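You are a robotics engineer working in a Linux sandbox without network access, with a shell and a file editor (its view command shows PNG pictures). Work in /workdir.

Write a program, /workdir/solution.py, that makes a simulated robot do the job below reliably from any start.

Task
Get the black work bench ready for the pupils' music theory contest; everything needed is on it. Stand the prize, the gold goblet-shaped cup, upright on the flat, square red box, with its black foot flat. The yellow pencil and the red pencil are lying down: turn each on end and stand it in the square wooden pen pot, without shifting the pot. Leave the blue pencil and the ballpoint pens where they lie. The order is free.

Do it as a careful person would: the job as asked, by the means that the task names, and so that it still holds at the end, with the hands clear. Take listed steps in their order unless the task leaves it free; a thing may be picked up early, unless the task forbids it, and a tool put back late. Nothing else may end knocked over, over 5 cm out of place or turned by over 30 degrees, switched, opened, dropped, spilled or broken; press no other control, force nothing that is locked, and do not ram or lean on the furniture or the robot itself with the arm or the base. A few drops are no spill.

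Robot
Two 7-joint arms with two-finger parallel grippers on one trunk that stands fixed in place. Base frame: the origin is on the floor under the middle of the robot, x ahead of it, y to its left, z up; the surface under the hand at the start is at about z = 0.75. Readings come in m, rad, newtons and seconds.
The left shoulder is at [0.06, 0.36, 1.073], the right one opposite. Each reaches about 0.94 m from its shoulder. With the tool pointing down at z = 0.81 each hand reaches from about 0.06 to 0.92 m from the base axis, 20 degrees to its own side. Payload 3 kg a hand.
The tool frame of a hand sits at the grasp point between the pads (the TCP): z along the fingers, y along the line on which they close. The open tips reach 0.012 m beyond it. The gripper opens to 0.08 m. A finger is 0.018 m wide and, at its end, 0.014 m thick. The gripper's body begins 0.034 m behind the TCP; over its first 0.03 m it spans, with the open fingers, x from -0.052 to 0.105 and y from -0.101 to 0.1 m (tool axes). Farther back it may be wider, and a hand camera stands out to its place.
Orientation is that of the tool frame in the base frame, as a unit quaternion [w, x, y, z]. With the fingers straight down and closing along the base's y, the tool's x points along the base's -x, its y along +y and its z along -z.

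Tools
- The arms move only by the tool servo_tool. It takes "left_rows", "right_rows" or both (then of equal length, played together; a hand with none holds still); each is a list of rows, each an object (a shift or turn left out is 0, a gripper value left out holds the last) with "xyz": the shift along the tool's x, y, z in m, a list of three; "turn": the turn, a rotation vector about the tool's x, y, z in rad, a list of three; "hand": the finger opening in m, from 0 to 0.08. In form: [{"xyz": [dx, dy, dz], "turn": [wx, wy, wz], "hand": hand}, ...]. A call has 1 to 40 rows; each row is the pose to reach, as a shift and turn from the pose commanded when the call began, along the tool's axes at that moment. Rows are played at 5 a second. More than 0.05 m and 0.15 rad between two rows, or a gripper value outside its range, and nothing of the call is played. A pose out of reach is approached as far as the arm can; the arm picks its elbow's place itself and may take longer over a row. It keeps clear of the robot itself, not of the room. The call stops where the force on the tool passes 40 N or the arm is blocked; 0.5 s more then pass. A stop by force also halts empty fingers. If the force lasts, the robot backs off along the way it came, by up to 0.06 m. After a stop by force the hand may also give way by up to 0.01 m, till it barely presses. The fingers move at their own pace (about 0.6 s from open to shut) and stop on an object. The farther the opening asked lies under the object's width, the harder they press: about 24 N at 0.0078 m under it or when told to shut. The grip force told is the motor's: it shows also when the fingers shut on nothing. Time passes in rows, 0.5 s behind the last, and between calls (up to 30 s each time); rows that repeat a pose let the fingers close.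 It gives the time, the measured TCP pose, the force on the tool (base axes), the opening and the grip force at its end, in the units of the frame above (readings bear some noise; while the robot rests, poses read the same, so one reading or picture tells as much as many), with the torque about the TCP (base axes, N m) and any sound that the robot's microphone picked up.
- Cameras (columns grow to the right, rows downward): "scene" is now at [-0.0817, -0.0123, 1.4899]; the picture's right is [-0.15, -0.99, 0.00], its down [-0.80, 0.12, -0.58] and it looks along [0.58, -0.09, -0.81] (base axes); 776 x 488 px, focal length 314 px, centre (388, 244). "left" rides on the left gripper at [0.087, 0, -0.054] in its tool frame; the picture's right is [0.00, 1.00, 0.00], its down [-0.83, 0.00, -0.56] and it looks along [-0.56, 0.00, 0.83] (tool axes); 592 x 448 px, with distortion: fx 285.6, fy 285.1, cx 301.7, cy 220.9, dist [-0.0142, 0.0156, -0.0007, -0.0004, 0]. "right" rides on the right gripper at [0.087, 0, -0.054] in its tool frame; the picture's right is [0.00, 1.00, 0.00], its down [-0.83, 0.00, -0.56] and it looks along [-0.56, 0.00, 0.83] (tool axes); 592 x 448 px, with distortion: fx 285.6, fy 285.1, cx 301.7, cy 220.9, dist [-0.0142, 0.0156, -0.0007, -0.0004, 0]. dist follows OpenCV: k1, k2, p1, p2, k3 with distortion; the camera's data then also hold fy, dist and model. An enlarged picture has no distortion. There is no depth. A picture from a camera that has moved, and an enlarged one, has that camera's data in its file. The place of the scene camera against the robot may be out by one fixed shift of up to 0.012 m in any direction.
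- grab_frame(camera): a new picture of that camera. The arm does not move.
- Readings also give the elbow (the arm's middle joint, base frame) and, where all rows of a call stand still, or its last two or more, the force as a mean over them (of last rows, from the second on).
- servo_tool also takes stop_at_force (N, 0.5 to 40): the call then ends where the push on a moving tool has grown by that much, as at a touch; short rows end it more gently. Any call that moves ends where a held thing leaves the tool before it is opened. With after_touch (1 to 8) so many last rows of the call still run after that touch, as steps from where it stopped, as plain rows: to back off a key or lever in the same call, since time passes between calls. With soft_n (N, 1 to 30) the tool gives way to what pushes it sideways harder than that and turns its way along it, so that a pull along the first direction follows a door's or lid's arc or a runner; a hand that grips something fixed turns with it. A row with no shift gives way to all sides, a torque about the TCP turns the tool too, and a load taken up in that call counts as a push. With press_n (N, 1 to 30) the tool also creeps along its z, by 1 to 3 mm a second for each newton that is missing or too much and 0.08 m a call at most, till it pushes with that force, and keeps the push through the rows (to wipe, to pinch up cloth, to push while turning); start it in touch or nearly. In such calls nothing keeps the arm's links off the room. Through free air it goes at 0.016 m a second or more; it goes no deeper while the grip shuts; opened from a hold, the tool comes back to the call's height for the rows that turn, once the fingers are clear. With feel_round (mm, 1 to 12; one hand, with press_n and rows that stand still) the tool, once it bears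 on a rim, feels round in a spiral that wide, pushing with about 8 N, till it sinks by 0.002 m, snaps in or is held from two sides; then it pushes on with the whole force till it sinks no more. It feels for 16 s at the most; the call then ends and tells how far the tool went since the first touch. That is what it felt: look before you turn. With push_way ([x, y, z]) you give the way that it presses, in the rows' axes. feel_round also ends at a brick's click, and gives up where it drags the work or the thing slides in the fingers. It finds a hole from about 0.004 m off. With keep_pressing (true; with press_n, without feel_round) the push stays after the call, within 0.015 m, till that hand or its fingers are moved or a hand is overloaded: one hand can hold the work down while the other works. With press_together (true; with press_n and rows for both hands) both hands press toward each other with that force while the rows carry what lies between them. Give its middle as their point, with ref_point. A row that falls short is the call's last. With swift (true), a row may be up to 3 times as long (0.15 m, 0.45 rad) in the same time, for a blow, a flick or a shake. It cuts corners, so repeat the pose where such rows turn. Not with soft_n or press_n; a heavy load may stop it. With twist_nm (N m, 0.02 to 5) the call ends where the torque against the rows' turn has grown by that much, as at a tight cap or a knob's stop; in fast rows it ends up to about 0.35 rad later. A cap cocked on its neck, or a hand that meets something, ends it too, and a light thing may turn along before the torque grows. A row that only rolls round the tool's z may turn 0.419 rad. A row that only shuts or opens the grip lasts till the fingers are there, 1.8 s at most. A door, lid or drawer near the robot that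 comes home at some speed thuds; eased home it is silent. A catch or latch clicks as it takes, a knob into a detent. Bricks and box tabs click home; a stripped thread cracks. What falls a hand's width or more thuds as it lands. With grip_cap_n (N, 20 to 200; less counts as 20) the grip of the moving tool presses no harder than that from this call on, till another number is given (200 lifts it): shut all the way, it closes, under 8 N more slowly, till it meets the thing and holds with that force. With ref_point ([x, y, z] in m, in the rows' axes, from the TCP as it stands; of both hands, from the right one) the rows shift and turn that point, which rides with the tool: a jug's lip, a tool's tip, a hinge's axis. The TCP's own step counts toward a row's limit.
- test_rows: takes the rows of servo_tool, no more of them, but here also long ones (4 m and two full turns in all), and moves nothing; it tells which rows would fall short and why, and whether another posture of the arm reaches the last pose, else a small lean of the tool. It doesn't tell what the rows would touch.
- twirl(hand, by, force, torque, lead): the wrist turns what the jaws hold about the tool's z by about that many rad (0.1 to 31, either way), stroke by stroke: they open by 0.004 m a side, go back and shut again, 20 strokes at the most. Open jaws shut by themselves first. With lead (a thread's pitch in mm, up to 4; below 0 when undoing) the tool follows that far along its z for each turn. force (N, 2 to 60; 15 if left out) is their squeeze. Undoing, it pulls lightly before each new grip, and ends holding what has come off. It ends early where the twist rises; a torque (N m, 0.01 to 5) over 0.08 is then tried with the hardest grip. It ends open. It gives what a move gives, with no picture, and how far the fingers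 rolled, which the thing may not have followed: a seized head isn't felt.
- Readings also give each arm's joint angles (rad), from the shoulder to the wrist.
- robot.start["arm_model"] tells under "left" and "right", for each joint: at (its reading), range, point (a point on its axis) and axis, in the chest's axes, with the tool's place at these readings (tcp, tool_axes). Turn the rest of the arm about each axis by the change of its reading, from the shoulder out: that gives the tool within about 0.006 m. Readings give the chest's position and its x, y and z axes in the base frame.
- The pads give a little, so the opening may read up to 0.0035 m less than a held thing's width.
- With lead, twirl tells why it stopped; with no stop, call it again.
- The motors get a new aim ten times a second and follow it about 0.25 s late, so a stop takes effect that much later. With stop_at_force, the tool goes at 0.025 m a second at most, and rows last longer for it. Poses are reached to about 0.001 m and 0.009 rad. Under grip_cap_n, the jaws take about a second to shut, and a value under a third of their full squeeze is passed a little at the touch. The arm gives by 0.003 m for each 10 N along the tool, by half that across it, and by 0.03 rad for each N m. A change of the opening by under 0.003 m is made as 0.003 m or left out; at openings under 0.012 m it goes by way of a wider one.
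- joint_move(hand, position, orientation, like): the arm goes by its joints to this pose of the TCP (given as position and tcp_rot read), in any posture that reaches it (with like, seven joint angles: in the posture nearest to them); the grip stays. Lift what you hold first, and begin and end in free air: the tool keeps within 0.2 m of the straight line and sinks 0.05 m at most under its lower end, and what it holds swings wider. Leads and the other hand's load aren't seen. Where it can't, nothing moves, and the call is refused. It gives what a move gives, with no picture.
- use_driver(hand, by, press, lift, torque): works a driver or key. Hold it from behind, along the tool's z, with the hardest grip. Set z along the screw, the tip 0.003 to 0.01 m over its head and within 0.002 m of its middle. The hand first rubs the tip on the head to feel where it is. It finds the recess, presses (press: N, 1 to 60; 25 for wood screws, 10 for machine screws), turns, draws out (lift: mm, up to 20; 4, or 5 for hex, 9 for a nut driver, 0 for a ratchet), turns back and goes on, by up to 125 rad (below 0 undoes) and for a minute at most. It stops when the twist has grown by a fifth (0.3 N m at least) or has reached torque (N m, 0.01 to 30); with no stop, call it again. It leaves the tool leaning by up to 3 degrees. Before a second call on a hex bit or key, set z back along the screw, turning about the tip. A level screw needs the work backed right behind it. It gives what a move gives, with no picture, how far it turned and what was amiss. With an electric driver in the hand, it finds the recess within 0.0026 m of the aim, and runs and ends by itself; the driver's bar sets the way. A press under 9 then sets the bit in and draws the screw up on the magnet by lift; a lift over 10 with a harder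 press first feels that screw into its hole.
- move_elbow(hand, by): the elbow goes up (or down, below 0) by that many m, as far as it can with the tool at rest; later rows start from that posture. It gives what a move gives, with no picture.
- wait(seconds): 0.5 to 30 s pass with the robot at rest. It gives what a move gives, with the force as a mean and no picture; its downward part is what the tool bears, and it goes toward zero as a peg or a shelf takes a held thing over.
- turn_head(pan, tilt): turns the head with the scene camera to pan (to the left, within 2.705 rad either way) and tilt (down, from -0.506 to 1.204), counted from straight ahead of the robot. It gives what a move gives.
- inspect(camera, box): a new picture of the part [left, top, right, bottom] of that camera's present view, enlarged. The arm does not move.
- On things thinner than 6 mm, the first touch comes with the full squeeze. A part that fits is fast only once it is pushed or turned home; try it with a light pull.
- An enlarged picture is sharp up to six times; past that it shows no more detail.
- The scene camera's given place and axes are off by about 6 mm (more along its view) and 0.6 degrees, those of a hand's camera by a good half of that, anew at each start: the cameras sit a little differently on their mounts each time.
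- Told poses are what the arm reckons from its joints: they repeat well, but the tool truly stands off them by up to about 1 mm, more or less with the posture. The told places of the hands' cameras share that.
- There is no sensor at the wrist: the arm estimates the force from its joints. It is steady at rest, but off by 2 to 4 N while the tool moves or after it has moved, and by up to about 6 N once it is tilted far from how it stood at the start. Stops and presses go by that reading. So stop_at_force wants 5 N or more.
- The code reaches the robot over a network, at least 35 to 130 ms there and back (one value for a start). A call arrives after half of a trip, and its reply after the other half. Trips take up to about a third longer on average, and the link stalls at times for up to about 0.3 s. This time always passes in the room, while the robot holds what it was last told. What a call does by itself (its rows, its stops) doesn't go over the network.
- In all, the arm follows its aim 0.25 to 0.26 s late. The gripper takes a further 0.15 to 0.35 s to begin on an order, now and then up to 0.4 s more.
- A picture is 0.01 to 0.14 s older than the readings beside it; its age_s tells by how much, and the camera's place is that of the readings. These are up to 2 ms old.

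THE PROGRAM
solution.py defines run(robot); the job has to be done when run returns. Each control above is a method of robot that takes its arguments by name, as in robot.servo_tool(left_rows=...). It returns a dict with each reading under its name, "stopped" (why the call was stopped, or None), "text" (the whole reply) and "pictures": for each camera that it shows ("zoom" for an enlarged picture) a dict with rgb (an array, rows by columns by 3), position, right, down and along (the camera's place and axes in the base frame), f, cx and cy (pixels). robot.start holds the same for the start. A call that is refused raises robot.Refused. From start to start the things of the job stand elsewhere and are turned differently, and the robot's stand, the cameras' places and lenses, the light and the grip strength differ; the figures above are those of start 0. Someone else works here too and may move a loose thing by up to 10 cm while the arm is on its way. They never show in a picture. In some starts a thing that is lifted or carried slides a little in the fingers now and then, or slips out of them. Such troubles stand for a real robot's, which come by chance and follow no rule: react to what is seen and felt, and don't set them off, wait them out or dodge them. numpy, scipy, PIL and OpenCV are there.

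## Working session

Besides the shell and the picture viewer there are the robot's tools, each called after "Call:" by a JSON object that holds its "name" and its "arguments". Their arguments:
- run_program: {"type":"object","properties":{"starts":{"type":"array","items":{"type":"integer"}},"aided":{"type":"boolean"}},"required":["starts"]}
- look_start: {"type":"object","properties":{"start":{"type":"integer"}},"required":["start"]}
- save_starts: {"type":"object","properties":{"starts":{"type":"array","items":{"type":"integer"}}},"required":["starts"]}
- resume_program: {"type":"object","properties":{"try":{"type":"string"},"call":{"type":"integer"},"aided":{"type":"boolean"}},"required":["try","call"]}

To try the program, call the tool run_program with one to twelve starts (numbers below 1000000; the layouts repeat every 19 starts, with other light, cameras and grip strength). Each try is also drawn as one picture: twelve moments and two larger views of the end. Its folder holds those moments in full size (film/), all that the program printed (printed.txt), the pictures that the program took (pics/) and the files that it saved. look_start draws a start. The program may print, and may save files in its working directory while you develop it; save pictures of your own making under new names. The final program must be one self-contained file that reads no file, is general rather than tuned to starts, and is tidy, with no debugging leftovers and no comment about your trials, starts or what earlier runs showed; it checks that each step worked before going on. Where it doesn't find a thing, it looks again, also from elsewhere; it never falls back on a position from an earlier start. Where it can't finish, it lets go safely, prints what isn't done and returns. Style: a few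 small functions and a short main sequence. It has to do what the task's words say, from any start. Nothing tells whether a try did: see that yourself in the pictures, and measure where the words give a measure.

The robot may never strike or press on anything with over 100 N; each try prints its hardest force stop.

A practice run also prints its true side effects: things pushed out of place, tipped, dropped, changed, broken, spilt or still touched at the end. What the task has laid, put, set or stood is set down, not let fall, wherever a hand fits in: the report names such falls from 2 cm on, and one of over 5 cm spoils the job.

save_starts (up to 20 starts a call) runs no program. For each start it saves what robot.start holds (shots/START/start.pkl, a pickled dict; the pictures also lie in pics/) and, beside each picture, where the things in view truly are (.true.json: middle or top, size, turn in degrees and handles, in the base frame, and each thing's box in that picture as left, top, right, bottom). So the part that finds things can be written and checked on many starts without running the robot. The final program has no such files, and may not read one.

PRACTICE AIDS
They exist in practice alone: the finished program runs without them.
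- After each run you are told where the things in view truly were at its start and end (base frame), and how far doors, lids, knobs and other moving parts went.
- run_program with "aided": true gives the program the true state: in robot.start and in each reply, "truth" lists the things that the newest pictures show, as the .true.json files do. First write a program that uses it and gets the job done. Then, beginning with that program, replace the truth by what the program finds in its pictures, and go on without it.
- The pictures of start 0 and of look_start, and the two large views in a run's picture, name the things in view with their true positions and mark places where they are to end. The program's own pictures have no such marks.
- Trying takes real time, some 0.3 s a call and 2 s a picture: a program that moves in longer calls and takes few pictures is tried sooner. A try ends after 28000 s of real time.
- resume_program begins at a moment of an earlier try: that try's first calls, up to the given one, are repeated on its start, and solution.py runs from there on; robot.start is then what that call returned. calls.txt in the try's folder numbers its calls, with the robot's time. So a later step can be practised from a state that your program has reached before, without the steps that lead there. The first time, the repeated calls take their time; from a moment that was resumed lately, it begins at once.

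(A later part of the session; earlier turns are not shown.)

```bash
cd /workdir && cat dev/build.sh && cat dev/p1_head.py dev/p2_pictures.py
```

```text
#!/bin/bash
cd /workdir; cat dev/p1_head.py dev/p2_pictures.py dev/p3_find.py dev/p4_robot.py dev/p5_task.py > dev/prog.py
cat dev/prog.py "$@" > solution.py; python3 -m py_compile solution.py; wc -l dev/prog.py
"""Stand the gold cup on the red box, and the yellow and the red pencil in the pen pot.

A hand's pose is (x, y, z, yaw, tilt, roll), angles in degrees: at 0, 0, 0 the fingers point down and
close along y; a tilt above 0 swings the hand's camera down. The pot and the box are given as bodies,
(x, y, z, rotation vector); the cup and the pencils by their two ends, the upper one first.
"""
from contextlib import suppress
from functools import cache
from itertools import combinations, product

import cv2
import numpy as np
from scipy.optimize import least_squares, minimize
from scipy.spatial.transform import Rotation as Rot

UP = np.array([0.0, 0.0, 1.0])
BENCH, ABOVE_ALL, LOW = 0.75, 1.02, 0.032
CUP_H, CUP_R, FOOT_R = 0.2, 0.036, 0.044
BOX_H, BOX_HALF = 0.035, 0.045
POT_H, POT_HALF, POT_WALL = 0.09, 0.0425, 0.005
PAINT, CONE = 0.14, 0.02  # a pencil's painted length and its bare tip
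OPEN, CUP_GRIP, PENCIL_OPENING, PENCIL_RELEASE = 0.08, 0.061, 0.02, 0.036
THINGS = {"pot": "the pen pot", "box": "the red box", "cup": "the cup", "yellow": "the yellow pencil", "red": "the red pencil"}
ATTEMPTS = 10

# hue range in degrees, saturation range, and the chroma from which a pixel counts in full
COLOURS = {"red": ((-14, 11), (0.3, 0.95), 0.2), "yellow": ((37, 72), (0.3, 0.95), 0.25),
           "gold": ((18, 54), (0.55, 1.2), 0.05), "wood": ((13, 34), (0.3, 0.8), 0.02)}

# poses of the left hand, mirrored for the right one; the last is out of the other hand's way
VIEWPOINTS = np.array([[0.52, 0.15, 1.13, 0, 5, 0], [0.68, 0.16, 1.1, -80, -30, 0],
                       [0.76, 0.14, 1.12, -165, -30, 0], [0.66, 0.36, 1.13, -90, 5, 0]])


class Retry(Exception):
    """A step did not work out."""


class Cramped(Retry):
    """A hand cannot get at a thing where it is."""


def require(condition, problem, kind=Retry):
    if not condition:
        raise kind(problem)


def best_first(costs_and_options):
    return [option for _, option in sorted(costs_and_options, key=lambda pair: pair[0])]


# ---------------------------------------------------------------- geometry

def unit(v):
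    return v / (np.linalg.norm(v, axis=-1, keepdims=True) + 1e-12)


def distance(a, b):
    return np.linalg.norm(a - b, axis=-1)


def heading(way):
    return np.degrees(np.arctan2(way[1], way[0]))


def lean(ends):
    return np.degrees(np.arccos(np.clip(unit(ends[0] - ends[1])[2], -1, 1)))


def lattice(low, high, step):
    """Points that fill a cuboid."""
    ticks = [np.linspace(a, b, int((b - a) / step + 1.5)) for a, b in zip(low, high)]
    return np.stack(np.meshgrid(*ticks), -1).reshape(-1, len(low))


def block(half, low, high, step):
    return lattice((-half, -half, low), (half, half, high), step)


def rings(*radii_and_heights):
    turns = np.linspace(0, 2 * np.pi, 32, endpoint=False)
    return np.array([(r * np.cos(a), r * np.sin(a), z) for r, z in radii_and_heights for a in turns])


def placed(points, body):
    return Rot.from_rotvec(body[3:]).apply(points) + body[:3]


def body_along(ends):
    """The body at the first end whose z axis points away from the second."""
    return np.r_[ends[0], Rot.align_vectors([ends[0] - ends[1]], [UP])[0].as_rotvec()]


def attitude(pose):
    return Rot.from_euler("ZXY", [pose[3], pose[5], 180 - pose[4]], degrees=True)


def in_base(points, pose):
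    return attitude(pose).apply(points) + pose[:3]


def in_hand(points, pose):
    return attitude(pose).inv().apply(points - pose[:3])


def raised(pose, by):
    return pose + [0, 0, by, 0, 0, 0]


@cache
def hand_shape(opening):
    """Fingers, body, rear box, camera and wrist, as points in the tool's axes."""
    finger = lattice((-0.009, opening / 2, -0.034), (0.009, opening / 2 + 0.014, 0.012), 0.004)
    return np.vstack([finger, finger * [1, -1, 1], lattice((-0.022, -0.102, -0.1), (0.022, 0.102, -0.034), 0.008),
                      lattice((-0.052, -0.02, -0.085), (-0.03, 0.02, -0.05), 0.008),
                      lattice((0.07, -0.016, -0.075), (0.105, 0.016, -0.042), 0.008), block(0.042, -0.2, -0.1, 0.014)])


def solid(name, thing):
    """Points that fill a thing."""
    if name == "box":
        return placed(block(BOX_HALF, 0, BOX_H, 0.003), thing)
    if name == "pot":
        points = block(POT_HALF, 0, POT_H, 0.0025)
        return placed(points[np.abs(points[:, :2]).max(1) > POT_HALF - POT_WALL - 0.001], thing)
    points = block(FOOT_R, -CUP_H, 0, 0.004) if name == "cup" else block(0.002, -PAINT - CONE, CONE, 0.002)
    return placed(points[np.hypot(points[:, 0], points[:, 1]) <= FOOT_R], body_along(thing))


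class Relief:
    """The height of whatever stands on the bench, on a grid."""
    CELL, CORNER, SHAPE = 0.002, np.array([0.1, -0.8]), (550, 800)

    def __init__(self, points):
        self.heights = {0: np.zeros(self.SHAPE, np.float32)}
        np.maximum.at(self.heights[0], self.cells(points), points[:, 2])

    def cells(self, points):
        return tuple(np.clip(np.rint((points[:, :2] - self.CORNER) / self.CELL).astype(int), 0, np.array(self.SHAPE) - 1).T)

    def under(self, points, margin):
        """The height of what stands below each point, with a margin all round it."""
        if margin not in self.heights:
            size = 2 * round(margin / self.CELL) + 1
            self.heights[margin] = cv2.dilate(self.heights[0], cv2.getStructuringElement(cv2.MORPH_ELLIPSE, (size, size)))
        return self.heights[margin][self.cells(points)] + margin

    def room(self, points):
        """The widest margin with which points can come straight down to where they are."""
        return next((gap for gap in (0.02, 0.012, 0.008, 0.004, 0.002) if all(points[:, 2] > self.under(points, gap))), 0)


# ---------------------------------------------------------------- pictures and their calibration

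def band(x, low, high, soft):
    return np.clip(np.minimum(x - low, high - x) / soft + 0.5, 0, 1)


def colour_maps(picture):
    """How much each pixel of the white-balanced picture looks like each thing."""
    rgb = cv2.GaussianBlur(picture.astype(np.float32) / 255, (0, 0), 0.7)
    greys = rgb[(rgb.max(2) > 0.08) & (rgb.max(2) < 0.5) & (rgb.min(2) > 0.65 * rgb.max(2))]
    if len(greys) > 500:
        rgb /= np.median(greys / greys.mean(1, keepdims=True), 0)
    hue, sat, val = cv2.split(cv2.cvtColor(rgb, cv2.COLOR_RGB2HSV))
    maps = {name: band((hue + 180) % 360 - 180, *hues, 5) * band(sat, *sats, 0.12) * np.minimum(sat * val / chroma, 1)
            for name, (hues, sats, chroma) in COLOURS.items()}
    return dict(maps, grey=rgb.mean(2), warm=(rgb[..., 0] - rgb[..., 2]) / (rgb[..., 0] + rgb[..., 2] + 0.15),
                clutter=np.maximum(sat * val / 0.15, (val - np.median(val)) / 0.35))


class View:
    """An undistorted picture with its camera's pose."""

    def __init__(self, camera, picture, error):
        self.camera, self.maps = camera, colour_maps(picture["rgb"])
        self.f, self.centre = picture["f"], np.array([picture["cx"], picture["cy"]]) - 0.5
        self.told = np.array(picture["position"]), np.array([picture[k] for k in ("right", "down", "along")])
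        self.correct(error)

    def correct(self, error):
        """Allow for a mounting error: a shift and a turn in the camera's own axes."""
        self.origin = self.told[0] + error[:3] @ self.told[1]
        self.axes = Rot.from_rotvec(error[3:]).as_matrix() @ self.told[1]

    def project(self, points):
        local = (points - self.origin) @ self.axes.T
        return local[..., :2] / np.maximum(local[..., 2:], 1e-3) * self.f + self.centre

    def rays(self, pixels):
        return unit((pixels - self.centre) / self.f @ self.axes[:2] + self.axes[2])

    def at_height(self, pixels, z):
        rays = self.rays(pixels)
        return self.origin + rays * ((z - self.origin[2]) / rays[:, 2])[..., None]

    def read(self, name, pixels):
        """Values of a map at pixels; NaN outside the picture."""
        rows = pixels.astype(np.float32).reshape(-1, pixels.shape[-2], 2)
        return cv2.remap(self.maps[name], rows, None, cv2.INTER_LINEAR, borderValue=np.nan).reshape(pixels.shape[:-1])

    def sample(self, name, points):
        return self.read(name, self.project(points))


def bench_grid(step, height):
    x, y = np.meshgrid(np.arange(0.25, 1.05, step), np.arange(-0.62, 0.5, step))
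    return np.dstack([x, y, np.full_like(x, BENCH + height)])


def cluttered(views, plane):
    """Where most views show something else than bare bench."""
    votes = np.array([view.sample("clutter", plane) for view in views])
    return (votes > 0.5).sum(0) > 0.68 * np.isfinite(votes).sum(0)


def from_above(view, plane):
    """The fine detail of a picture laid on a plane, and where the picture covers the plane."""
    top = view.sample("grey", plane)
    covered, top = np.uint8(np.isfinite(top)), cv2.GaussianBlur(np.nan_to_num(top), (0, 0), 1.0)
    detail = top - cv2.GaussianBlur(top, (0, 0), 8)
    detail /= np.sqrt(cv2.GaussianBlur(detail ** 2, (0, 0), 12)) + 0.02
    return np.uint8(np.clip(128 + 50 * detail, 0, 255)), cv2.erode(covered, np.ones((21, 21)))


def matches(views):
    """For each pair of views, the pixels that show the same details, and which of them are bare bench."""
    plane = bench_grid(0.001, 0.008)
    bare = cv2.dilate(np.uint8(cluttered(views, plane)), np.ones((41, 41))) == 0
    for (a, top_a, cover_a), (b, top_b, cover_b) in combinations([(v, *from_above(v, plane)) for v in views], 2):
        here = cv2.goodFeaturesToTrack(top_a, 300, 0.03, 8, mask=cover_a & cover_b, blockSize=7)
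        if here is None:
            continue
        there, _, error = cv2.calcOpticalFlowPyrLK(top_a, top_b, here, None, winSize=(17, 17), maxLevel=2)
        back = cv2.calcOpticalFlowPyrLK(top_b, top_a, there, None, winSize=(17, 17), maxLevel=2)[0]
        good = (distance(back, here)[:, 0] < 0.3) & (error[:, 0] < 16)
        points = [plane[0, 0] + 0.001 * cells[good, 0] @ np.eye(2, 3) for cells in (here, there)]
        yield a, a.project(points[0]), b, b.project(points[1]), bare.T[tuple(here[good, 0].astype(int).T)]


def match_errors(a, pixels_a, b, pixels_b, bare):
    """How far the rays of matched pixels miss each other; for bare bench also on the bench's plane."""
    gaps = unit(np.cross(a.rays(pixels_a), b.rays(pixels_b))) @ (b.origin - a.origin)
    return np.r_[gaps, (a.at_height(pixels_a, BENCH) - b.at_height(pixels_b, BENCH))[bare, :2].ravel()]


def calibrate(views):
    """The mounting error of each camera: the one that makes the rays of matched details meet."""
    pairs, cameras = list(matches(views)), sorted({view.camera for view in views})
    usual = np.array([0.004, 0.004, 0.008, 0.008, 0.008, 0.008])

    def misfit(x, scale):
        for view in views:
            view.correct(x.reshape(-1, 6)[cameras.index(view.camera)] * usual)
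        errors = np.concatenate([match_errors(*pair) for pair in pairs]) / scale
        return np.r_[np.sign(errors) * np.sqrt(np.log1p(errors ** 2)), x]

    x = np.zeros(6 * len(cameras))
    for scale in (0.003, 0.0006):
        x = least_squares(misfit, x, args=[scale], ftol=1e-5).x
    return dict(zip(cameras, x.reshape(-1, 6) * usual))
```

```bash
cd /workdir && cat dev/p3_find.py dev/p4_robot.py
```

```text
# ---------------------------------------------------------------- finding things

# a body's colour and its convex parts, each with the weight of its outline
LOOKS = {"pot": ("wood", [(block(POT_HALF, 0, POT_H, 0.07), 1)]), "box": ("red", [(block(BOX_HALF, 0, BOX_H, 0.07), 1)]),
         "cup": ("gold", [(rings((CUP_R, 0), (0.0305, -0.078), (0.006, -0.1)), 0.7),
                          (rings((0.0055, -0.1), (0.0055, -0.155)), 0.15), (rings((0.0055, -0.155), (0.02, -0.165)), 0.15)])}
SLIDING, TURNING, FREE = np.array([[1, 1, 0, 0, 0, 0], [1, 1, 0, 0, 0, 20], [1, 1, 1, 15, 15, 0]])


def climb(score, x, steps):
    """The parameters near x with the best score; those whose step is 0 stay as they are."""
    moves = np.diag(steps)[np.nonzero(steps)]
    options = {"initial_simplex": np.eye(len(moves) + 1, len(moves), -1), "xatol": 0.05, "fatol": 2e-3}
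    return x + minimize(lambda k: -score(x + k @ moves), 0 * moves[:, 0], method="Nelder-Mead", options=options).x @ moves


def contrast(corners, view, colour, reach):
    """How much more of a colour lies within reach inside a convex outline than outside it."""
    hull = cv2.convexHull(view.project(corners).astype(np.float32))[:, 0].astype(float)
    hull = np.vstack([hull, hull[:1]])
    length = np.r_[0, np.cumsum(distance(hull[1:], hull[:-1]))]
    edge = np.column_stack([np.interp(np.linspace(0, length[-1], 121), length, hull[:, k]) for k in (0, 1)])
    along = np.diff(edge, axis=0)
    out = unit(along[:, ::-1] * [1, -1]) * max(1.5, reach * view.f / distance(corners[0], view.origin))
    values = view.read(colour, edge[:-1] + along / 2 + np.linspace(-1, 1, 6)[:, None, None] * out)
    return np.nansum(values[:3].mean(0) - values[3:].mean(0)) / 120


def outline_fits(parts, body, views, colour, reach):
    parts = [(placed(corners, body), weight) for corners, weight in parts]
    return np.array([sum(weight * contrast(corners, view, colour, reach) for corners, weight in parts) for view in views])


def refine(parts, body, freedom, views, colour, reach):
    """Fit a body's outline to the views, the near ones above all."""
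    weights = np.array([0.4 / distance(view.origin, body[:3]) for view in views])
    return climb(lambda b: weights @ outline_fits(parts, b, views, colour, reach), body, freedom * reach)


def polish(name, body, freedom, views):
    """The exact pose of a body that is roughly known, and how well each view shows it."""
    colour, parts = LOOKS[name]
    for channel, reach in ((colour, 0.008), ("warm", 0.004), ("warm", 0.002)):
        body = refine(parts, body, freedom, views, channel, reach)
    return body, outline_fits(parts, body, views, colour, 0.008)


def search(name, views, postures, freedom, near=None):
    """Like polish, from a search in each (height, rotation) over the whole bench or near a place."""
    colour, (main, *_), guesses = *LOOKS[name], []
    inside = np.random.default_rng(0).dirichlet(np.full(len(main[0]), 2 / len(main[0])), 30) @ main[0]
    for height, rotation in postures:
        spots = bench_grid(0.012, height).reshape(-1, 3)
        spots = spots if near is None else spots[distance(spots[:, :2], near[:2]) < 0.13]
        points = spots[:, None] + Rot.from_rotvec(rotation).apply(inside)
        cover = np.nansum([view.sample(colour, points) for view in views], (0, 2))
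        for _ in range(3):
            spot = spots[cover.argmax()]
            cover[distance(spots, spot) < 0.06] = -1
            guesses.append(np.r_[spot, rotation])
        guesses += [] if near is None else [np.r_[near[:2], spot[2], rotation]]

    def fit(body):
        return outline_fits([main], body, views, colour, 0.02).sum()

    guesses = sorted(guesses, key=fit)[-5 if near is None else -2:]
    return polish(name, max((refine([main], body, freedom, views, colour, 0.015) for body in guesses), key=fit), freedom, views)


def shown(fits, views=2):
    """Whether one view shows a thing clearly, and so many at least in part."""
    return max(fits) > 0.35 and sorted(fits)[-views] > 0.15


def find_square(name, views, last):
    """The pot or the box, near where it was last seen or else anywhere."""
    if last is not None:
        body, fits = search(name, views, [(0, last[3:]), (0, last[3:] + 0.8 * UP)], TURNING, near=last)
        if shown(fits, views=1):
            return body
    body, fits = search(name, views, [(0, 0 * UP), (0, 0.8 * UP)], TURNING)
    return body if shown(fits) else None


def find_cup(views, last, held):
    """The middles of the cup's rim and of its sole, whether it stands, lies or is held."""
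    def ends(body):
        return placed(np.outer([0, -CUP_H], UP), body)

    if held:
        body, fits = polish("cup", body_along(last), FREE, views)
        return ends(body) if shown(1.5 * fits) else None
    upright = [(CUP_H + level, 0 * UP) for level in (0, BOX_H)]
    if last is not None:
        body, fits = search("cup", views, upright, SLIDING, near=last[0])
        if fits.mean() > 0.24:
            return ends(body)
    fallen = [(height, angle * np.array([np.cos(way), np.sin(way), 0]))
              for height, angle in ((0.036, 1.55), (0.15, 0.85)) for way in np.arange(8) * np.pi / 4]
    (body, fits), (other, other_fits) = search("cup", views, upright, SLIDING), search("cup", views, fallen + upright, FREE)
    if fits.sum() < 0.8 * other_fits.sum():
        body, fits = other, other_fits
    return ends(body) if shown(1.2 * fits) else None


def stripe(ends, view, colour):
    """How much of each segment (..., 2, 3) is a stripe of a colour, with a bonus where that ends with it."""
    axis, ticks = np.diff(ends, axis=-2), np.r_[-0.04, -0.02, -0.007, 0.007, 0.02, 0.04]
    points = ends[..., :1, :] + np.r_[np.linspace(0.02, 0.98, 30), ticks, 1 - ticks][:, None] * axis
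    side = unit(np.cross(axis, points - view.origin))
    left, *on, right = (view.sample(colour, points + d * side) for d in (-0.008, -0.003, 0, 0.003, 0.008))
    values = np.mean(on, 0) - np.maximum(left, right)
    steps = values[..., 30:].reshape(*values.shape[:-1], 2, 6) @ np.sign(ticks) / 3
    return np.nansum(values[..., :30], -1) / 30 + 0.12 * np.nansum(steps, -1)


def slender_patches(view, colour):
    """The pixels at both ends of the longest slender patches of a colour."""
    patches = []
    for outline in cv2.findContours(np.uint8(view.maps[colour] > 0.4), cv2.RETR_EXTERNAL, cv2.CHAIN_APPROX_NONE)[0]:
        middle = outline[:, 0].mean(0)
        axes = np.linalg.svd(outline[:, 0] - middle, full_matrices=False)[2]
        spread = (outline[:, 0] - middle) @ axes.T
        if np.ptp(spread[:, 0]) > max(12, 2.5 * np.ptp(spread[:, -1])):
            patches.append(middle + np.outer([spread[:, 0].min(), spread[:, 0].max()], axes[0]))
    return sorted(patches, key=lambda ends: -distance(*ends))[:5]


def find_pencil(colour, views, last, held):
    """Both ends of a pencil's paint, whether it lies, stands or is held."""
    def fit(ends):
        low = ends[..., 2].min(-1) - BENCH
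        unsupported = 0 if held else np.clip(low - 0.03, 0, 0.06)
        return sum(stripe(ends, view, colour) for view in views) - 50 * np.maximum(0, -low) - 2 * len(views) * unsupported

    def whole(ends):
        return ends.mean(0) + np.outer([-PAINT / 2, PAINT / 2], unit(ends[1] - ends[0]))

    def slid(ends):
        options = ends + np.linspace(-0.6, 0.6, 57)[:, None, None] * (ends[1] - ends[0])
        return options[fit(options).argmax()]

    def settled(ends):
        return whole(climb(lambda x: fit(whole(x.reshape(2, 3))), ends.ravel(), [0.003] * 6).reshape(2, 3))

    heights, guesses = lattice([BENCH] * 2, [ABOVE_ALL] * 2, 0.006), [] if last is None else [slid(settled(last))]
    for view, patch in ((view, patch) for view in views for patch in slender_patches(view, colour)):
        pieces = view.at_height(patch, heights)
        pieces = pieces[distance(pieces[:, 0], pieces[:, 1]) < PAINT + CONE]
        guesses += [slid(whole(pieces[fit(pieces).argmax()]))] if len(pieces) else []
    if guesses:
        ends = settled(slid(settled(max(guesses, key=fit))))
        if shown([1.5 * stripe(ends, view, colour) for view in views]):
            return np.maximum(ends[np.argsort(-ends[:, 2])], [-np.inf, -np.inf, BENCH + 0.0035])
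    return None


def find(name, views, last=None, held=False):
    """A thing's place in these views, or None."""
    if name == "cup":
        return find_cup(views, last, held)
    return find_square(name, views, last) if name in LOOKS else find_pencil(name, views, last, held)


# ---------------------------------------------------------------- the robot

class Arm:
    """One arm. Its moves raise Retry where they end otherwise than asked."""

    def __init__(self, robot, side):
        self.robot, self.side, self.reading = robot, side, robot.start
        self.sign, self.posture = 1 if side == "left" else -1, self.read("joint angles").tolist()
        self.load = self.load_ends = self.picked_at = None

    def read(self, name):
        return np.array(self.reading[f"{self.side}_{name}"])

    def pose_of(self, position, rotation):
        """A pose, with its yaw within the range of this wrist."""
        yaw, roll, pitch = rotation.as_euler("ZXY", degrees=True)
        return np.r_[position, (yaw + 180 + 50 * self.sign) % 360 - 180 - 50 * self.sign, -pitch % 360 - 180, roll]

    @property
    def pose(self):
        return self.pose_of(self.read("position"), Rot.from_quat(np.roll(self.read("tcp_rot"), -1)))

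    def viewpoint(self, number):
        return VIEWPOINTS[number] * [1, self.sign, 1, self.sign, 1, 1]

    def rows(self, poses):
        here, back = self.pose[:3], attitude(self.pose).inv()
        return {f"{self.side}_rows": [{"xyz": back.apply(pose[:3] - here).tolist(),
                                       "turn": (back * attitude(pose)).as_rotvec().tolist()} for pose in poses]}

    def reaches(self, *poses):
        legs = [np.linspace(a, b, 5)[1:] for a, b in zip((self.pose, *poses), poses)]
        try:
            return "fall short" not in self.robot.test_rows(**self.rows(np.vstack(legs)))["text"]
        except self.robot.Refused:
            return False

    def play(self, poses, **options):
        """Play poses as rows, and tell why they were stopped, if they were."""
        for first in range(0, len(poses), 40):
            try:
                self.reading = self.robot.servo_tool(**self.rows(poses[first:first + 40]), **options)
            except self.robot.Refused as refusal:
                raise Retry(refusal)
            if self.reading["stopped"]:
                return self.reading["stopped"]
        require(distance(self.pose[:3], poses[-1, :3]) < 0.006, f"the {self.side} hand fell short")
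        return None

    def move(self, *poses, pace=1.0):
        """Move through poses, starting and ending gently."""
        path = np.vstack([self.pose, *poses])
        legs = np.maximum(distance(path[1:, :3], path[:-1, :3]) / 0.03, distance(path[1:, 3:], path[:-1, 3:]) / 7)
        if legs.sum() > 0.04:
            marks, count = np.r_[0, np.cumsum(legs)], int(legs.sum() / pace) + 3
            steps = np.cumsum([min(k + 1, count - k, 3) for k in range(count)])
            stopped = self.play(np.column_stack([np.interp(steps / steps[-1] * marks[-1], marks, part) for part in path.T]))
            require(not stopped, stopped)

    def creep(self, goal, step):
        """Go slowly to a pose, and tell whether something was in the way: a touch counts once it is felt again."""
        for _ in range(6):
            start = self.pose
            stopped = self.play(np.linspace(start, goal, int(distance(start[:3], goal[:3]) / step) + 3)[1:], stop_at_force=7)
            require(not stopped or "force on the tool" in stopped, stopped)
            if not stopped or distance(self.pose[:3], start[:3]) < 0.002:
                break
        return bool(stopped)

    def descend(self, goal):
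        self.creep(goal, 0.005)
        require(distance(self.pose[:3], goal[:3]) < 0.004, f"something is in the way of the {self.side} hand", Cramped)

    def touch_down(self, depth):
        return self.creep(raised(self.pose, -depth), 0.002)

    def shape(self):
        """The hand with what it holds, as points in the tool's axes."""
        return np.vstack([hand_shape(float(self.read("grip_width")))] + ([solid(self.load, self.load_ends)] if self.load else []))

    def route(self, goal, floor):
        """The straight way to a pose or above it, raised wherever a part would be below floor(points)."""
        shape, start = self.shape(), self.pose
        path = np.linspace(start, goal, int(max(distance(start[:3], goal[:3]) / 0.01, distance(start[3:], goal[3:]) / 4)) + 2)
        for pose in path:
            points = in_base(shape, pose)
            pose[2] += max(0, (floor(points) - points[:, 2]).max())
        ticks = np.arange(len(path))
        path[:, 2] = (path[:, 2] - 0.01 * np.maximum(0, np.abs(ticks - ticks[:, None]) - 1)).max(1)
        return path

    def travel(self, goal):
        """Up, across above everything, and down."""
        self.move(*self.route(goal, lambda points: ABOVE_ALL), goal)

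    def carry(self, goal, relief, margin=0.012):
        """Go to a pose or above it, with the hand and its load just clear of all that stands on the way."""
        path = self.route(goal, lambda points: np.maximum(relief.under(points, margin), BENCH + margin))
        self.move(*path, pace=0.6 if self.load == "cup" else 1.0)

    def fingers(self, opening):
        self.reading = self.robot.servo_tool(**{f"{self.side}_rows": [{"hand": opening}] * 2})
        self.load = None

    def grasp(self, name, ends):
        opening, self.widths = (CUP_GRIP, (CUP_GRIP + 0.003, 0.076)) if name == "cup" else (0.0, (0.003, 0.011))
        self.fingers(opening)
        self.load, self.load_ends, self.picked_at = name, in_hand(ends, self.pose), self.pose
        require(self.holding, f"the {self.side} hand got no good hold", Cramped)

    @property
    def holding(self):
        return self.load and self.widths[0] < self.read("grip_width") < self.widths[1]

    def release(self):
        self.fingers(OPEN if self.load == "cup" else PENCIL_RELEASE)

    def put_back(self, relief):
        """Set down whatever is still held where it came from."""
        if self.holding:
            with suppress(Retry):
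                self.carry(self.picked_at, relief, margin=0.04)
            with suppress(Retry):
                self.creep(np.r_[self.pose[:2], self.picked_at[2] - 0.002, self.pose[3:]], 0.004)
        if self.load:
            self.release()

    def park(self):
        """Rise, and go out of the way in the arm's first posture."""
        goal = self.viewpoint(-1)
        with suppress(Retry):
            self.travel(np.r_[self.pose[:2], max(self.pose[2], 1.12), self.pose[3:]])
        with suppress(self.robot.Refused):
            self.reading = self.robot.joint_move(hand=self.side, position=goal[:3].tolist(), like=self.posture,
                                                 orientation=np.roll(attitude(goal).as_quat(), 1).tolist())
        with suppress(Retry):
            self.travel(goal)


class Rig:
    """Both arms, the three cameras, and where the things were last seen."""

    def __init__(self, robot):
        self.robot, self.left, self.right = robot, Arm(robot, "left"), Arm(robot, "right")
        self.errors = dict.fromkeys(("scene", "left", "right"), np.zeros(6))
        self.places, self.clutter, self.tried, self.attempts = {}, None, [], dict.fromkeys(THINGS, 0)
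        robot.turn_head(pan=0.0, tilt=0.8)

    def view(self, camera):
        first = self.robot.start["pictures"][camera]
        box = [0, 0, *first["rgb"].shape[1::-1]]
        if camera == "scene":
            box = [int(first["cx" if k % 2 == 0 else "cy"] + first["f"] * t) for k, t in enumerate((-0.6, -0.42, 0.6, 0.33))]
        return View(camera, self.robot.inspect(camera=camera, box=box)["pictures"]["zoom"], self.errors[camera])

    def place(self, name):
        require(name in self.places, f"{THINGS[name]} is not in view")
        return self.places[name]

    def penalty(self, pose):
        """The cost of trying a pose like those that have not helped."""
        return 8 * sum(distance(pose[:3], other[:3]) < 0.01 and abs(pose[3] - other[3]) < 20 for other in self.tried)

    def look(self, *names, held=None, also=()):
        """Find these things anew without moving, and also some others if they are in view."""
        views = [self.view(camera) for camera in self.errors]
        for name in (*names, *also):
            found = find(name, views, self.places.get(name), name == held)
            require(found is not None or name in also, f"{THINGS[name]} is not in view")
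            if found is not None:
                self.places[name] = found

    def look_at_load(self, arm, target):
        """See how the load sits in the hand, and where its target is."""
        self.places[arm.load] = expected = in_base(arm.load_ends, arm.pose)
        self.look(arm.load, target, held=arm.load)
        ends = nearest_first(self.places[arm.load], expected[0])
        require(distance(ends[0], arm.pose[:3]) < 0.06, f"{THINGS[arm.load]} is not in the hand")
        arm.load_ends = in_hand(ends, arm.pose)

    def take_stock(self, views):
        found = {name: find(name, views, self.places.get(name)) for name in THINGS}
        self.places = {name: place for name, place in found.items() if place is not None}

    def map_clutter(self, views):
        """Note where anything else lies about: that counts as 3 cm high, or as 1 cm where it is as thin as a pencil."""
        plane, self.clutter = bench_grid(Relief.CELL, 0.004), np.empty((0, 3))
        mask = cluttered(views, plane) & (self.relief().under(plane.reshape(-1, 3), 0.006) < BENCH).reshape(plane.shape[:2])
        plane[..., 2] = BENCH + 0.01 + 0.02 * cv2.dilate(cv2.erode(np.uint8(mask), np.ones((7, 7))), np.ones((13, 13)))
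        self.clutter = plane[mask]

    def relief(self, but=None, over=-1.0):
        points = np.vstack([self.clutter] + [solid(name, place) for name, place in self.places.items() if name != but])
        return Relief(points[points[:, 2] > BENCH + over])

    def overview(self):
        self.left.park()
        self.right.park()
        self.take_stock([self.view(camera) for camera in self.errors])

    def survey(self):
        """Look from many sides, and calibrate the cameras on these pictures."""
        views = []
        self.left.park()
        self.right.park()
        for arm in (self.left, self.right):
            for number in range(len(VIEWPOINTS)):
                with suppress(Retry):
                    arm.travel(arm.viewpoint(number))
                views.append(self.view(arm.side))
        views.append(self.view("scene"))
        self.errors.update(calibrate(views))
        self.take_stock(views)
        self.map_clutter(views)

    def line_up(self, arm, target, plan, height):
        """Bring the load to a height above the pose that plan() gives, till a new look at it and its target agrees."""
        goal = plan()
        for _ in range(5):
            arm.carry(raised(goal, height), self.relief(but=arm.load))
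            self.look_at_load(arm, target)
            goal, before = plan(), goal
            if distance(goal[:3], before[:3]) < 0.01 and distance(goal[3:], before[3:]) < 6:
                arm.move(raised(goal, height))
                return goal
        raise Retry("the looks do not agree")
```

```bash
cd /workdir && cat dev/p5_task.py; cat dev/wrap.py
```

```text
# ---------------------------------------------------------------- grasping and placing

def nearest_first(ends, point):
    return ends[np.argsort(distance(ends, point))]


def grasp_along(arm, relief, ends, inset, slant, side):
    """The pose that takes a long thing near its first end, the hand slanting out over that end and kept above the relief.

    With side 1 the hand's camera is beyond that end, with -1 over the thing."""
    way = unit(ends[1] - ends[0])
    rotation = attitude([0, 0, 0, heading(side * way), side * slant, 0])
    pose = arm.pose_of(ends[0] + inset * way, rotation)
    hand = in_base(np.vstack([hand_shape(0), hand_shape(PENCIL_OPENING)]), pose)
    bed = pose[2] - 0.0035 if lean(ends) > 70 and pose[2] > BENCH + 0.009 else BENCH
    return raised(pose, max(0, (np.maximum(relief.under(hand, 0.002) + 1e-4, bed) - hand[:, 2]).max()))


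def bringing(arm, pose, ends, place, way, swing=0):
    """From a hand's pose and its load's ends in it, the pose that puts the second end at a place and the first a given way."""
    ends, turn = in_base(ends, pose), Rot.from_rotvec(UP * swing, degrees=True)
    turn = Rot.align_vectors([way], [turn.apply(unit(ends[0] - ends[1]))])[0] * turn
    return arm.pose_of(place + turn.apply(pose[:3] - ends[1]), turn * attitude(pose))


# ---------------------------------------------------------------- the cup

def cup_stands(rig, name):
    cup = rig.place(name)
    return lean(cup) < 5 and distance(cup[1], rig.place("box")[:3] + BOX_H * UP) < 0.015


def take_cup(rig, arm):
    def grasp():
        require(lean(rig.place("cup")) < 10, "the cup is not upright")
        return np.r_[rig.place("cup")[0] - 0.024 * UP, 0, 0, 0]

    first = grasp()
    arm.fingers(OPEN)
    arm.travel(raised(first, 0.075))
    rig.look("cup")
    arm.move(raised(grasp(), 0.075), raised(grasp(), 0.045))
    arm.descend(grasp())
    rig.look("cup", also=["box", "pot"])
    require(distance(grasp()[:3], arm.pose[:3]) < 0.008, "the cup has been moved")
    arm.grasp("cup", rig.place("cup"))


def place_cup(rig, name):
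    def on_box():
        return bringing(arm, arm.pose, arm.load_ends, rig.place("box")[:3] + BOX_H * UP, UP)

    arm = rig.right
    take_cup(rig, arm)
    way = on_box()[:2] - arm.pose[:2]
    beside_box = np.r_[arm.pose[:2] + way * max(0, 1 - 0.125 / np.hypot(*way)), on_box()[2] + 0.017, arm.pose[3:]]
    arm.carry(raised(beside_box, -BOX_H), rig.relief(but=name))
    arm.move(beside_box, pace=0.5)
    rig.look_at_load(arm, "box")
    goal = rig.line_up(arm, "box", on_box, 0.017)
    require(arm.touch_down(0.027) and abs(arm.pose[2] - goal[2]) < 0.009, "the cup did not come down on the box")
    arm.release()
    arm.move(raised(arm.pose, 0.05), pace=0.4)


# ---------------------------------------------------------------- the pencils

def pencil_stands(rig, name):
    (top, foot), pot = rig.place(name), rig.place("pot")
    if lean(rig.place(name)) > (32 if rig.attempts[name] < 4 else 55) or foot[2] > BENCH + 0.05:
        return False
    at_rim = foot + (top - foot) * (BENCH + 0.8 * POT_H - foot[2]) / (top[2] - foot[2])
    return np.abs(Rot.from_rotvec(-pot[3:]).apply(at_rim - pot[:3])[:2]).max() < POT_HALF - 0.002


def corners_of_pot(arm, pose, ends, pot, relief):
    """Poses that stand a held pencil in a free corner of the pot, leaning into it a little; the best first."""
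    options, hand, pencil = [], hand_shape(PENCIL_RELEASE), solid("pencil", ends)
    for corner, yaw in product(range(4), range(-210, 111, 15)):
        out = Rot.from_rotvec(pot[3:] + corner * np.pi / 2 * UP).apply([1, 1, 0])
        goal = bringing(arm, pose, ends, pot[:3] + 0.024 * out + POT_WALL * UP, UP + 0.055 * out, yaw - pose[3])
        fingers = attitude(goal).apply(UP)
        awkward = np.hypot(*fingers[:2]) * abs(heading(fingers) + 75)
        shaft = in_base(pencil, goal)
        if awkward < 50 and fingers[2] < -0.05 and relief.room(shaft[shaft[:, 2] > BENCH + POT_H / 2]):
            room, there = relief.room(in_base(hand, goal)), distance(goal[:2], pose[:2]) < 0.015 and abs(yaw - pose[3]) < 7
            options += [(awkward / 8 + abs(yaw - pose[3]) / 60 - out[0] - 600 * room - 6 * there, goal)] * (room >= 0.004)
    return best_first(options)


def pencil_grasps(rig, arm, pencil, relief, tall):
    """The grasps that have room and let the hand stand a pencil up, as (cost, (ends, inset, slant, side))."""
    shape = hand_shape(PENCIL_OPENING)
    for ends, *style in product((pencil, pencil[::-1]), (0.012, 0.004, 0.026, 0.04), (15, 24, 8, -10, -35, 35, 45), (1, -1)):
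        pose, (inset, slant, side) = grasp_along(arm, tall, ends, *style), style
        angle, hand = lean(ends) - slant, in_base(shape, pose)
        in_pads = np.abs(in_hand(ends[0] + inset * unit(ends[1] - ends[0]), pose) - 0.002 * UP).max() < 0.009
        if in_pads and angle < 85 and lean(ends) < 100 and (inset + CONE) * np.cos(np.radians(angle)) < 0.028:
            yield (abs(angle - 75) / 5 + 150 * abs(inset - 0.012) + 30 * pose[0] + abs(pose[3]) / 50 + rig.penalty(pose)
                   - 3000 * min(relief.room(hand), 0.004) - 500 * min(tall.room(hand), 0.012)), (ends, *style)


def choose_grasp(rig, arm, name):
    """The best grasp from which the arm also reaches the pot."""
    relief, tall = rig.relief(but=name), rig.relief(but=name, over=LOW)
    for ends, *style in best_first(pencil_grasps(rig, arm, rig.place(name), relief, tall)):
        pose = grasp_along(arm, tall, ends, *style)
        way = [raised(pose, 0.25), pose]
        if arm.reaches(*way):
            goals = corners_of_pot(arm, pose, in_hand(ends, pose), rig.place("pot"), relief)
            for goal in {round(goal[3] / 15): goal for goal in goals}.values():
                if arm.reaches(*way, raised(pose, 0.05), raised(goal, 0.12), goal):
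                    return ends, style
    raise Cramped(f"no grasp on {THINGS[name]} has room and is in reach")


def take_pencil(rig, arm, name):
    ends, style = choose_grasp(rig, arm, name)
    grasp = grasp_along(arm, rig.relief(but=name, over=LOW), ends, *style)
    rig.tried.append(grasp)
    arm.fingers(PENCIL_OPENING)
    arm.travel(raised(grasp, 0.14))
    for height in (0.04, 0):
        rig.look(name, also=["pot"])
        ends = nearest_first(rig.place(name), ends[0])
        grasp, before = grasp_along(arm, rig.relief(but=name, over=LOW), ends, *style), grasp
        require(distance(grasp[:3], before[:3]) < 0.015, f"{THINGS[name]} has been moved")
        arm.move(np.r_[grasp[:2], arm.pose[2], grasp[3:]])
        arm.descend(raised(grasp, height))
    arm.grasp(name, ends)
    rig.tried.pop()


def strokes(arm, pencil):
    """Ways to push a lying pencil with the shut fingers: aslant at an end, or sideways with their lower edge.

    Each is the hand's poses and the places through which the pencil goes."""
    half, spots = (pencil[1] - pencil[0]) * [0.5, 0.5, 0], np.linspace(-1, 1, 30)[:, None]
    along, shaft = unit(half), pencil.mean(0) + spots * half
    styles = [*product((0, -0.9, 0.9), (22, -22), [0]), *product((-1.07, 1.07), [0], (-90, 90))]
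    for (spot, tilt, turn), across, length in product(styles, np.outer([1, -1], np.cross(along, UP)), (0.025, 0.045)):
        way, run_up = (across, 0.0055) if tilt else (unit(across - np.sign(spot) * along), 0.035)
        rotation = attitude([0, 0, 0, heading(-way if tilt > 0 else way) + turn, tilt, 0])
        edge = np.r_[(pencil.mean(0) + spot * half)[:2], BENCH + 0.002] - rotation.apply([0.009 * np.sign(tilt), 0, 0.012])
        poses = arm.pose_of(edge, rotation) + np.outer(np.linspace(-run_up, length - 0.01, 8), np.r_[way, 0, 0, 0])
        shift = (way @ along) * along + (way @ across) * across * (1 + 1.5 * spot * spots) / (1 + 1.5 * spot ** 2)
        yield poses, np.linspace(shaft, shaft + length * shift, 10)


def nudge_pencil(rig, arm, name):
    """Push a pencil to where it is best to grasp, without sweeping it or the hand into anything."""
    relief, tall, hand, options = rig.relief(but=name), rig.relief(but=name, over=LOW), hand_shape(0), []
    for poses, sweep in strokes(arm, rig.place(name)):
        hits = np.array([relief.under(shaft, 0.004) > BENCH for shaft in sweep])
        upper = hand[hand[:, 2] < (-0.03 if abs(poses[0, 4]) > 1 else 1)]
        if not np.any(hits & ~hits[0] & (distance(sweep, sweep[0]) > 0.008)) and all(
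                tall.room(in_base(hand, pose)) and relief.room(in_base(upper, pose)) for pose in poses):
            grasps = pencil_grasps(rig, arm, sweep[-1, [0, -1]], relief, tall)
            options.append((min((cost for cost, _ in grasps), default=50) + rig.penalty(poses[0]), poses))
    for start, *_, end in best_first(options):
        if arm.reaches(raised(start, 0.1), start, end):
            rig.tried.append(start)
            arm.fingers(0.0)
            arm.carry(start, rig.relief(), margin=0.03)
            arm.creep(start, 0.003)
            require(arm.pose[2] < start[2] + 0.006, f"the fingers cannot get beside {THINGS[name]}")
            arm.creep(arm.pose + end - start, 0.003)
            return


def stand_pencil(rig, name):
    def in_pot():
        for goal in corners_of_pot(arm, arm.pose, arm.load_ends, rig.place("pot"), rig.relief(but=name)):
            if arm.reaches(raised(arm.pose, 0.05), raised(goal, 0.12), goal):
                return goal
        raise Retry(f"the hand has no room to stand {THINGS[name]} in the pot")

    arm, (x, y) = rig.left, rig.place("pot")[:2]
    rig.right.travel(np.array([x + 0.08, min(y, *rig.place(name)[:, 1]) - 0.24, 1.14, 90, 0, 0]))
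    try:
        take_pencil(rig, arm, name)
    except Cramped:
        if rig.place(name)[0, 2] < BENCH + 0.025:
            arm.fingers(PENCIL_OPENING)
            arm.park()
            rig.look(name, also=["pot"])
            nudge_pencil(rig, arm, name)
        raise
    goal = rig.line_up(arm, "pot", in_pot, POT_H + CONE + 0.008)
    arm.descend(raised(goal, CONE + 0.008))
    require(arm.touch_down(CONE + 0.02) and arm.holding, f"{THINGS[name]} did not reach the pot's floor")
    arm.release()
    arm.move(arm.pose + np.r_[attitude(arm.pose).apply(-0.06 * UP), 0, 0, 0], pace=0.5)


# ---------------------------------------------------------------- the job

JOBS = {"cup": (place_cup, cup_stands), "yellow": (stand_pencil, pencil_stands), "red": (stand_pencil, pencil_stands)}


def is_done(rig, name):
    try:
        return JOBS[name][1](rig, name)
    except Retry:
        return False


def attempt(rig, name):
    """Do one job and check it; after any trouble, empty the hands and look at everything anew."""
    done = [other for other in JOBS if is_done(rig, other)] + [name]
    rig.attempts[name] += 1
    try:
        JOBS[name][0](rig, name)
        rig.overview()
        for other in done:
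            require(is_done(rig, other), f"{THINGS[other]} is not seen in its place")
    except Retry as problem:
        print(f"While placing {THINGS[name]}: {problem}")
        for arm in (rig.left, rig.right):
            arm.put_back(rig.relief(but=arm.load))
        rig.survey()


def run(robot):
    rig = Rig(robot)
    rig.survey()
    while todo := [name for name in JOBS if rig.attempts[name] < ATTEMPTS and not is_done(rig, name)]:
        name = min(todo, key=rig.attempts.get)
        attempt(rig, name)
    undone = [THINGS[name] for name in JOBS if not is_done(rig, name)]
    print("Not in place: " + ", ".join(undone) if undone else "All in place.")


# ======================= development wrapper =======================
import pickle as _pk, time as _time, traceback as _tb
_log = open('log.txt', 'w')
_pics = []; _now = [0.0]
np.set_printoptions(precision=4, suppress=True, linewidth=220)
def _L(*a):
    _log.write(' '.join(map(str, a)) + '\n'); _log.flush()
_print = print
def print(*a):
    _print('%.0fs' % _now[0], *[str(x)[:110] for x in a]); _L('PRINT', *a)
class _Proxy:
    def __init__(s, robot): s._r = robot; s.start = robot.start; s.Refused = robot.Refused; s.n = 0
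    def __getattr__(s, name):
        def call(**kw):
            try: r = getattr(s._r, name)(**kw)
            except s.Refused as e:
                _L('REFUSED', name, str(e)[:200]); raise
            s.n += 1; _now[0] = r.get('t', _now[0])
            th = r.get('truth') or []
            th = [t for t in th if 'centre' in t and t['name'] in ('pencil', 'cup trophy', 'medal box', 'pen pot')]
            if name == 'inspect':
                p = dict(r['pictures']['zoom']); p.update(cam=kw['camera'], truth=th, n=s.n)
                p['png'] = cv2.imencode('.png', p.pop('rgb'))[1]; _pics.append(p)
            elif name == 'test_rows':
                _L(s.n, 'test', len(kw.get('left_rows', [])), r['text'][:170].replace('\n', ' ') if 'fall short' in r['text'] else 'ok')
            else:
                for side in ('left', 'right'):
                    if side + '_rows' in kw or kw.get('hand') == side:
                        a = Arm(s, side); a.reading = r; p = a.pose
                        _L(s.n, '%.1f' % r['t'], side[0], len(kw.get(side + '_rows', [])), p[:3], np.round(p[3:], 1), 'F', r[side + '_force'], 'w', r[side + '_grip_width'],
                           r[side + '_finger_force'], 'q', np.round(r[side + '_joint angles'], 1), kw.get('stop_at_force', ''), (r['stopped'] or '')[:110],
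                           [l for l in r['text'].split('\n') if 'heard' in l or 'short' in l] or '')
            return r
        return call
_View0 = View.__init__
def _vinit(s, camera, picture, error):
    _View0(s, camera, picture, error); s.idx = len(_pics) - 1
View.__init__ = _vinit
_shown = shown; _fits = []
def shown(fits, views=2):
    _fits.append(fits); return _shown(fits, views)
_find = find
def find(name, views, last=None, held=False):
    _fits.clear(); t0 = _time.process_time(); thing = _find(name, views, last, held); dt = _time.process_time() - t0
    f = '/'.join('%d' % (100 * f) for f in _fits[-1]) if _fits else ''
    if thing is None:
        _L('     see', views[-1].idx, name, 'NONE', f); return None
    key = {'pot': 'pen pot', 'box': 'medal box', 'cup': 'cup trophy'}.get(name, 'pencil')
    th = [t for v in views[-3:] for t in _pics[v.idx]['truth'] if t['name'] == key]
    if thing.ndim == 2: c = thing.mean(0); ex = 'lean %.0f hd %.0f' % (lean(thing), np.degrees(np.arctan2(*(thing[0] - thing[1])[1::-1])))
    else: c = thing[:3] + [0, 0, 0.045 if key == 'pen pot' else 0.017]; ex = 'yaw %.1f' % np.degrees(thing[5])
    e = ''
    if th:
        t = min(th, key=lambda t: np.linalg.norm(c - t['centre']))
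        e = 'ERR %s %d/%d' % (np.round((c - t['centre']) * 1000), t['yaw'], t['tilt'])
    _L('     see', views[-1].idx, name, c, ex, f, e, '%.1fs' % dt)
    return thing
_cal = calibrate; _errs = []
def calibrate(views):
    e = _cal(views); _errs.append((len(_pics), e)); _L('CAL', {c: np.round(x * 1000).astype(int).tolist() for c, x in e.items()}); return e
_run = run
def run(robot):
    t0 = _time.process_time(); px = _Proxy(robot)
    try:
        _run(px)
    except Exception:
        _L(_tb.format_exc()); raise
    finally:
        _pk.dump((_pics, _errs), open('p.pkl', 'wb')); _L('cpu', _time.process_time() - t0, 'calls', px.n, 'pics', len(_pics))
```

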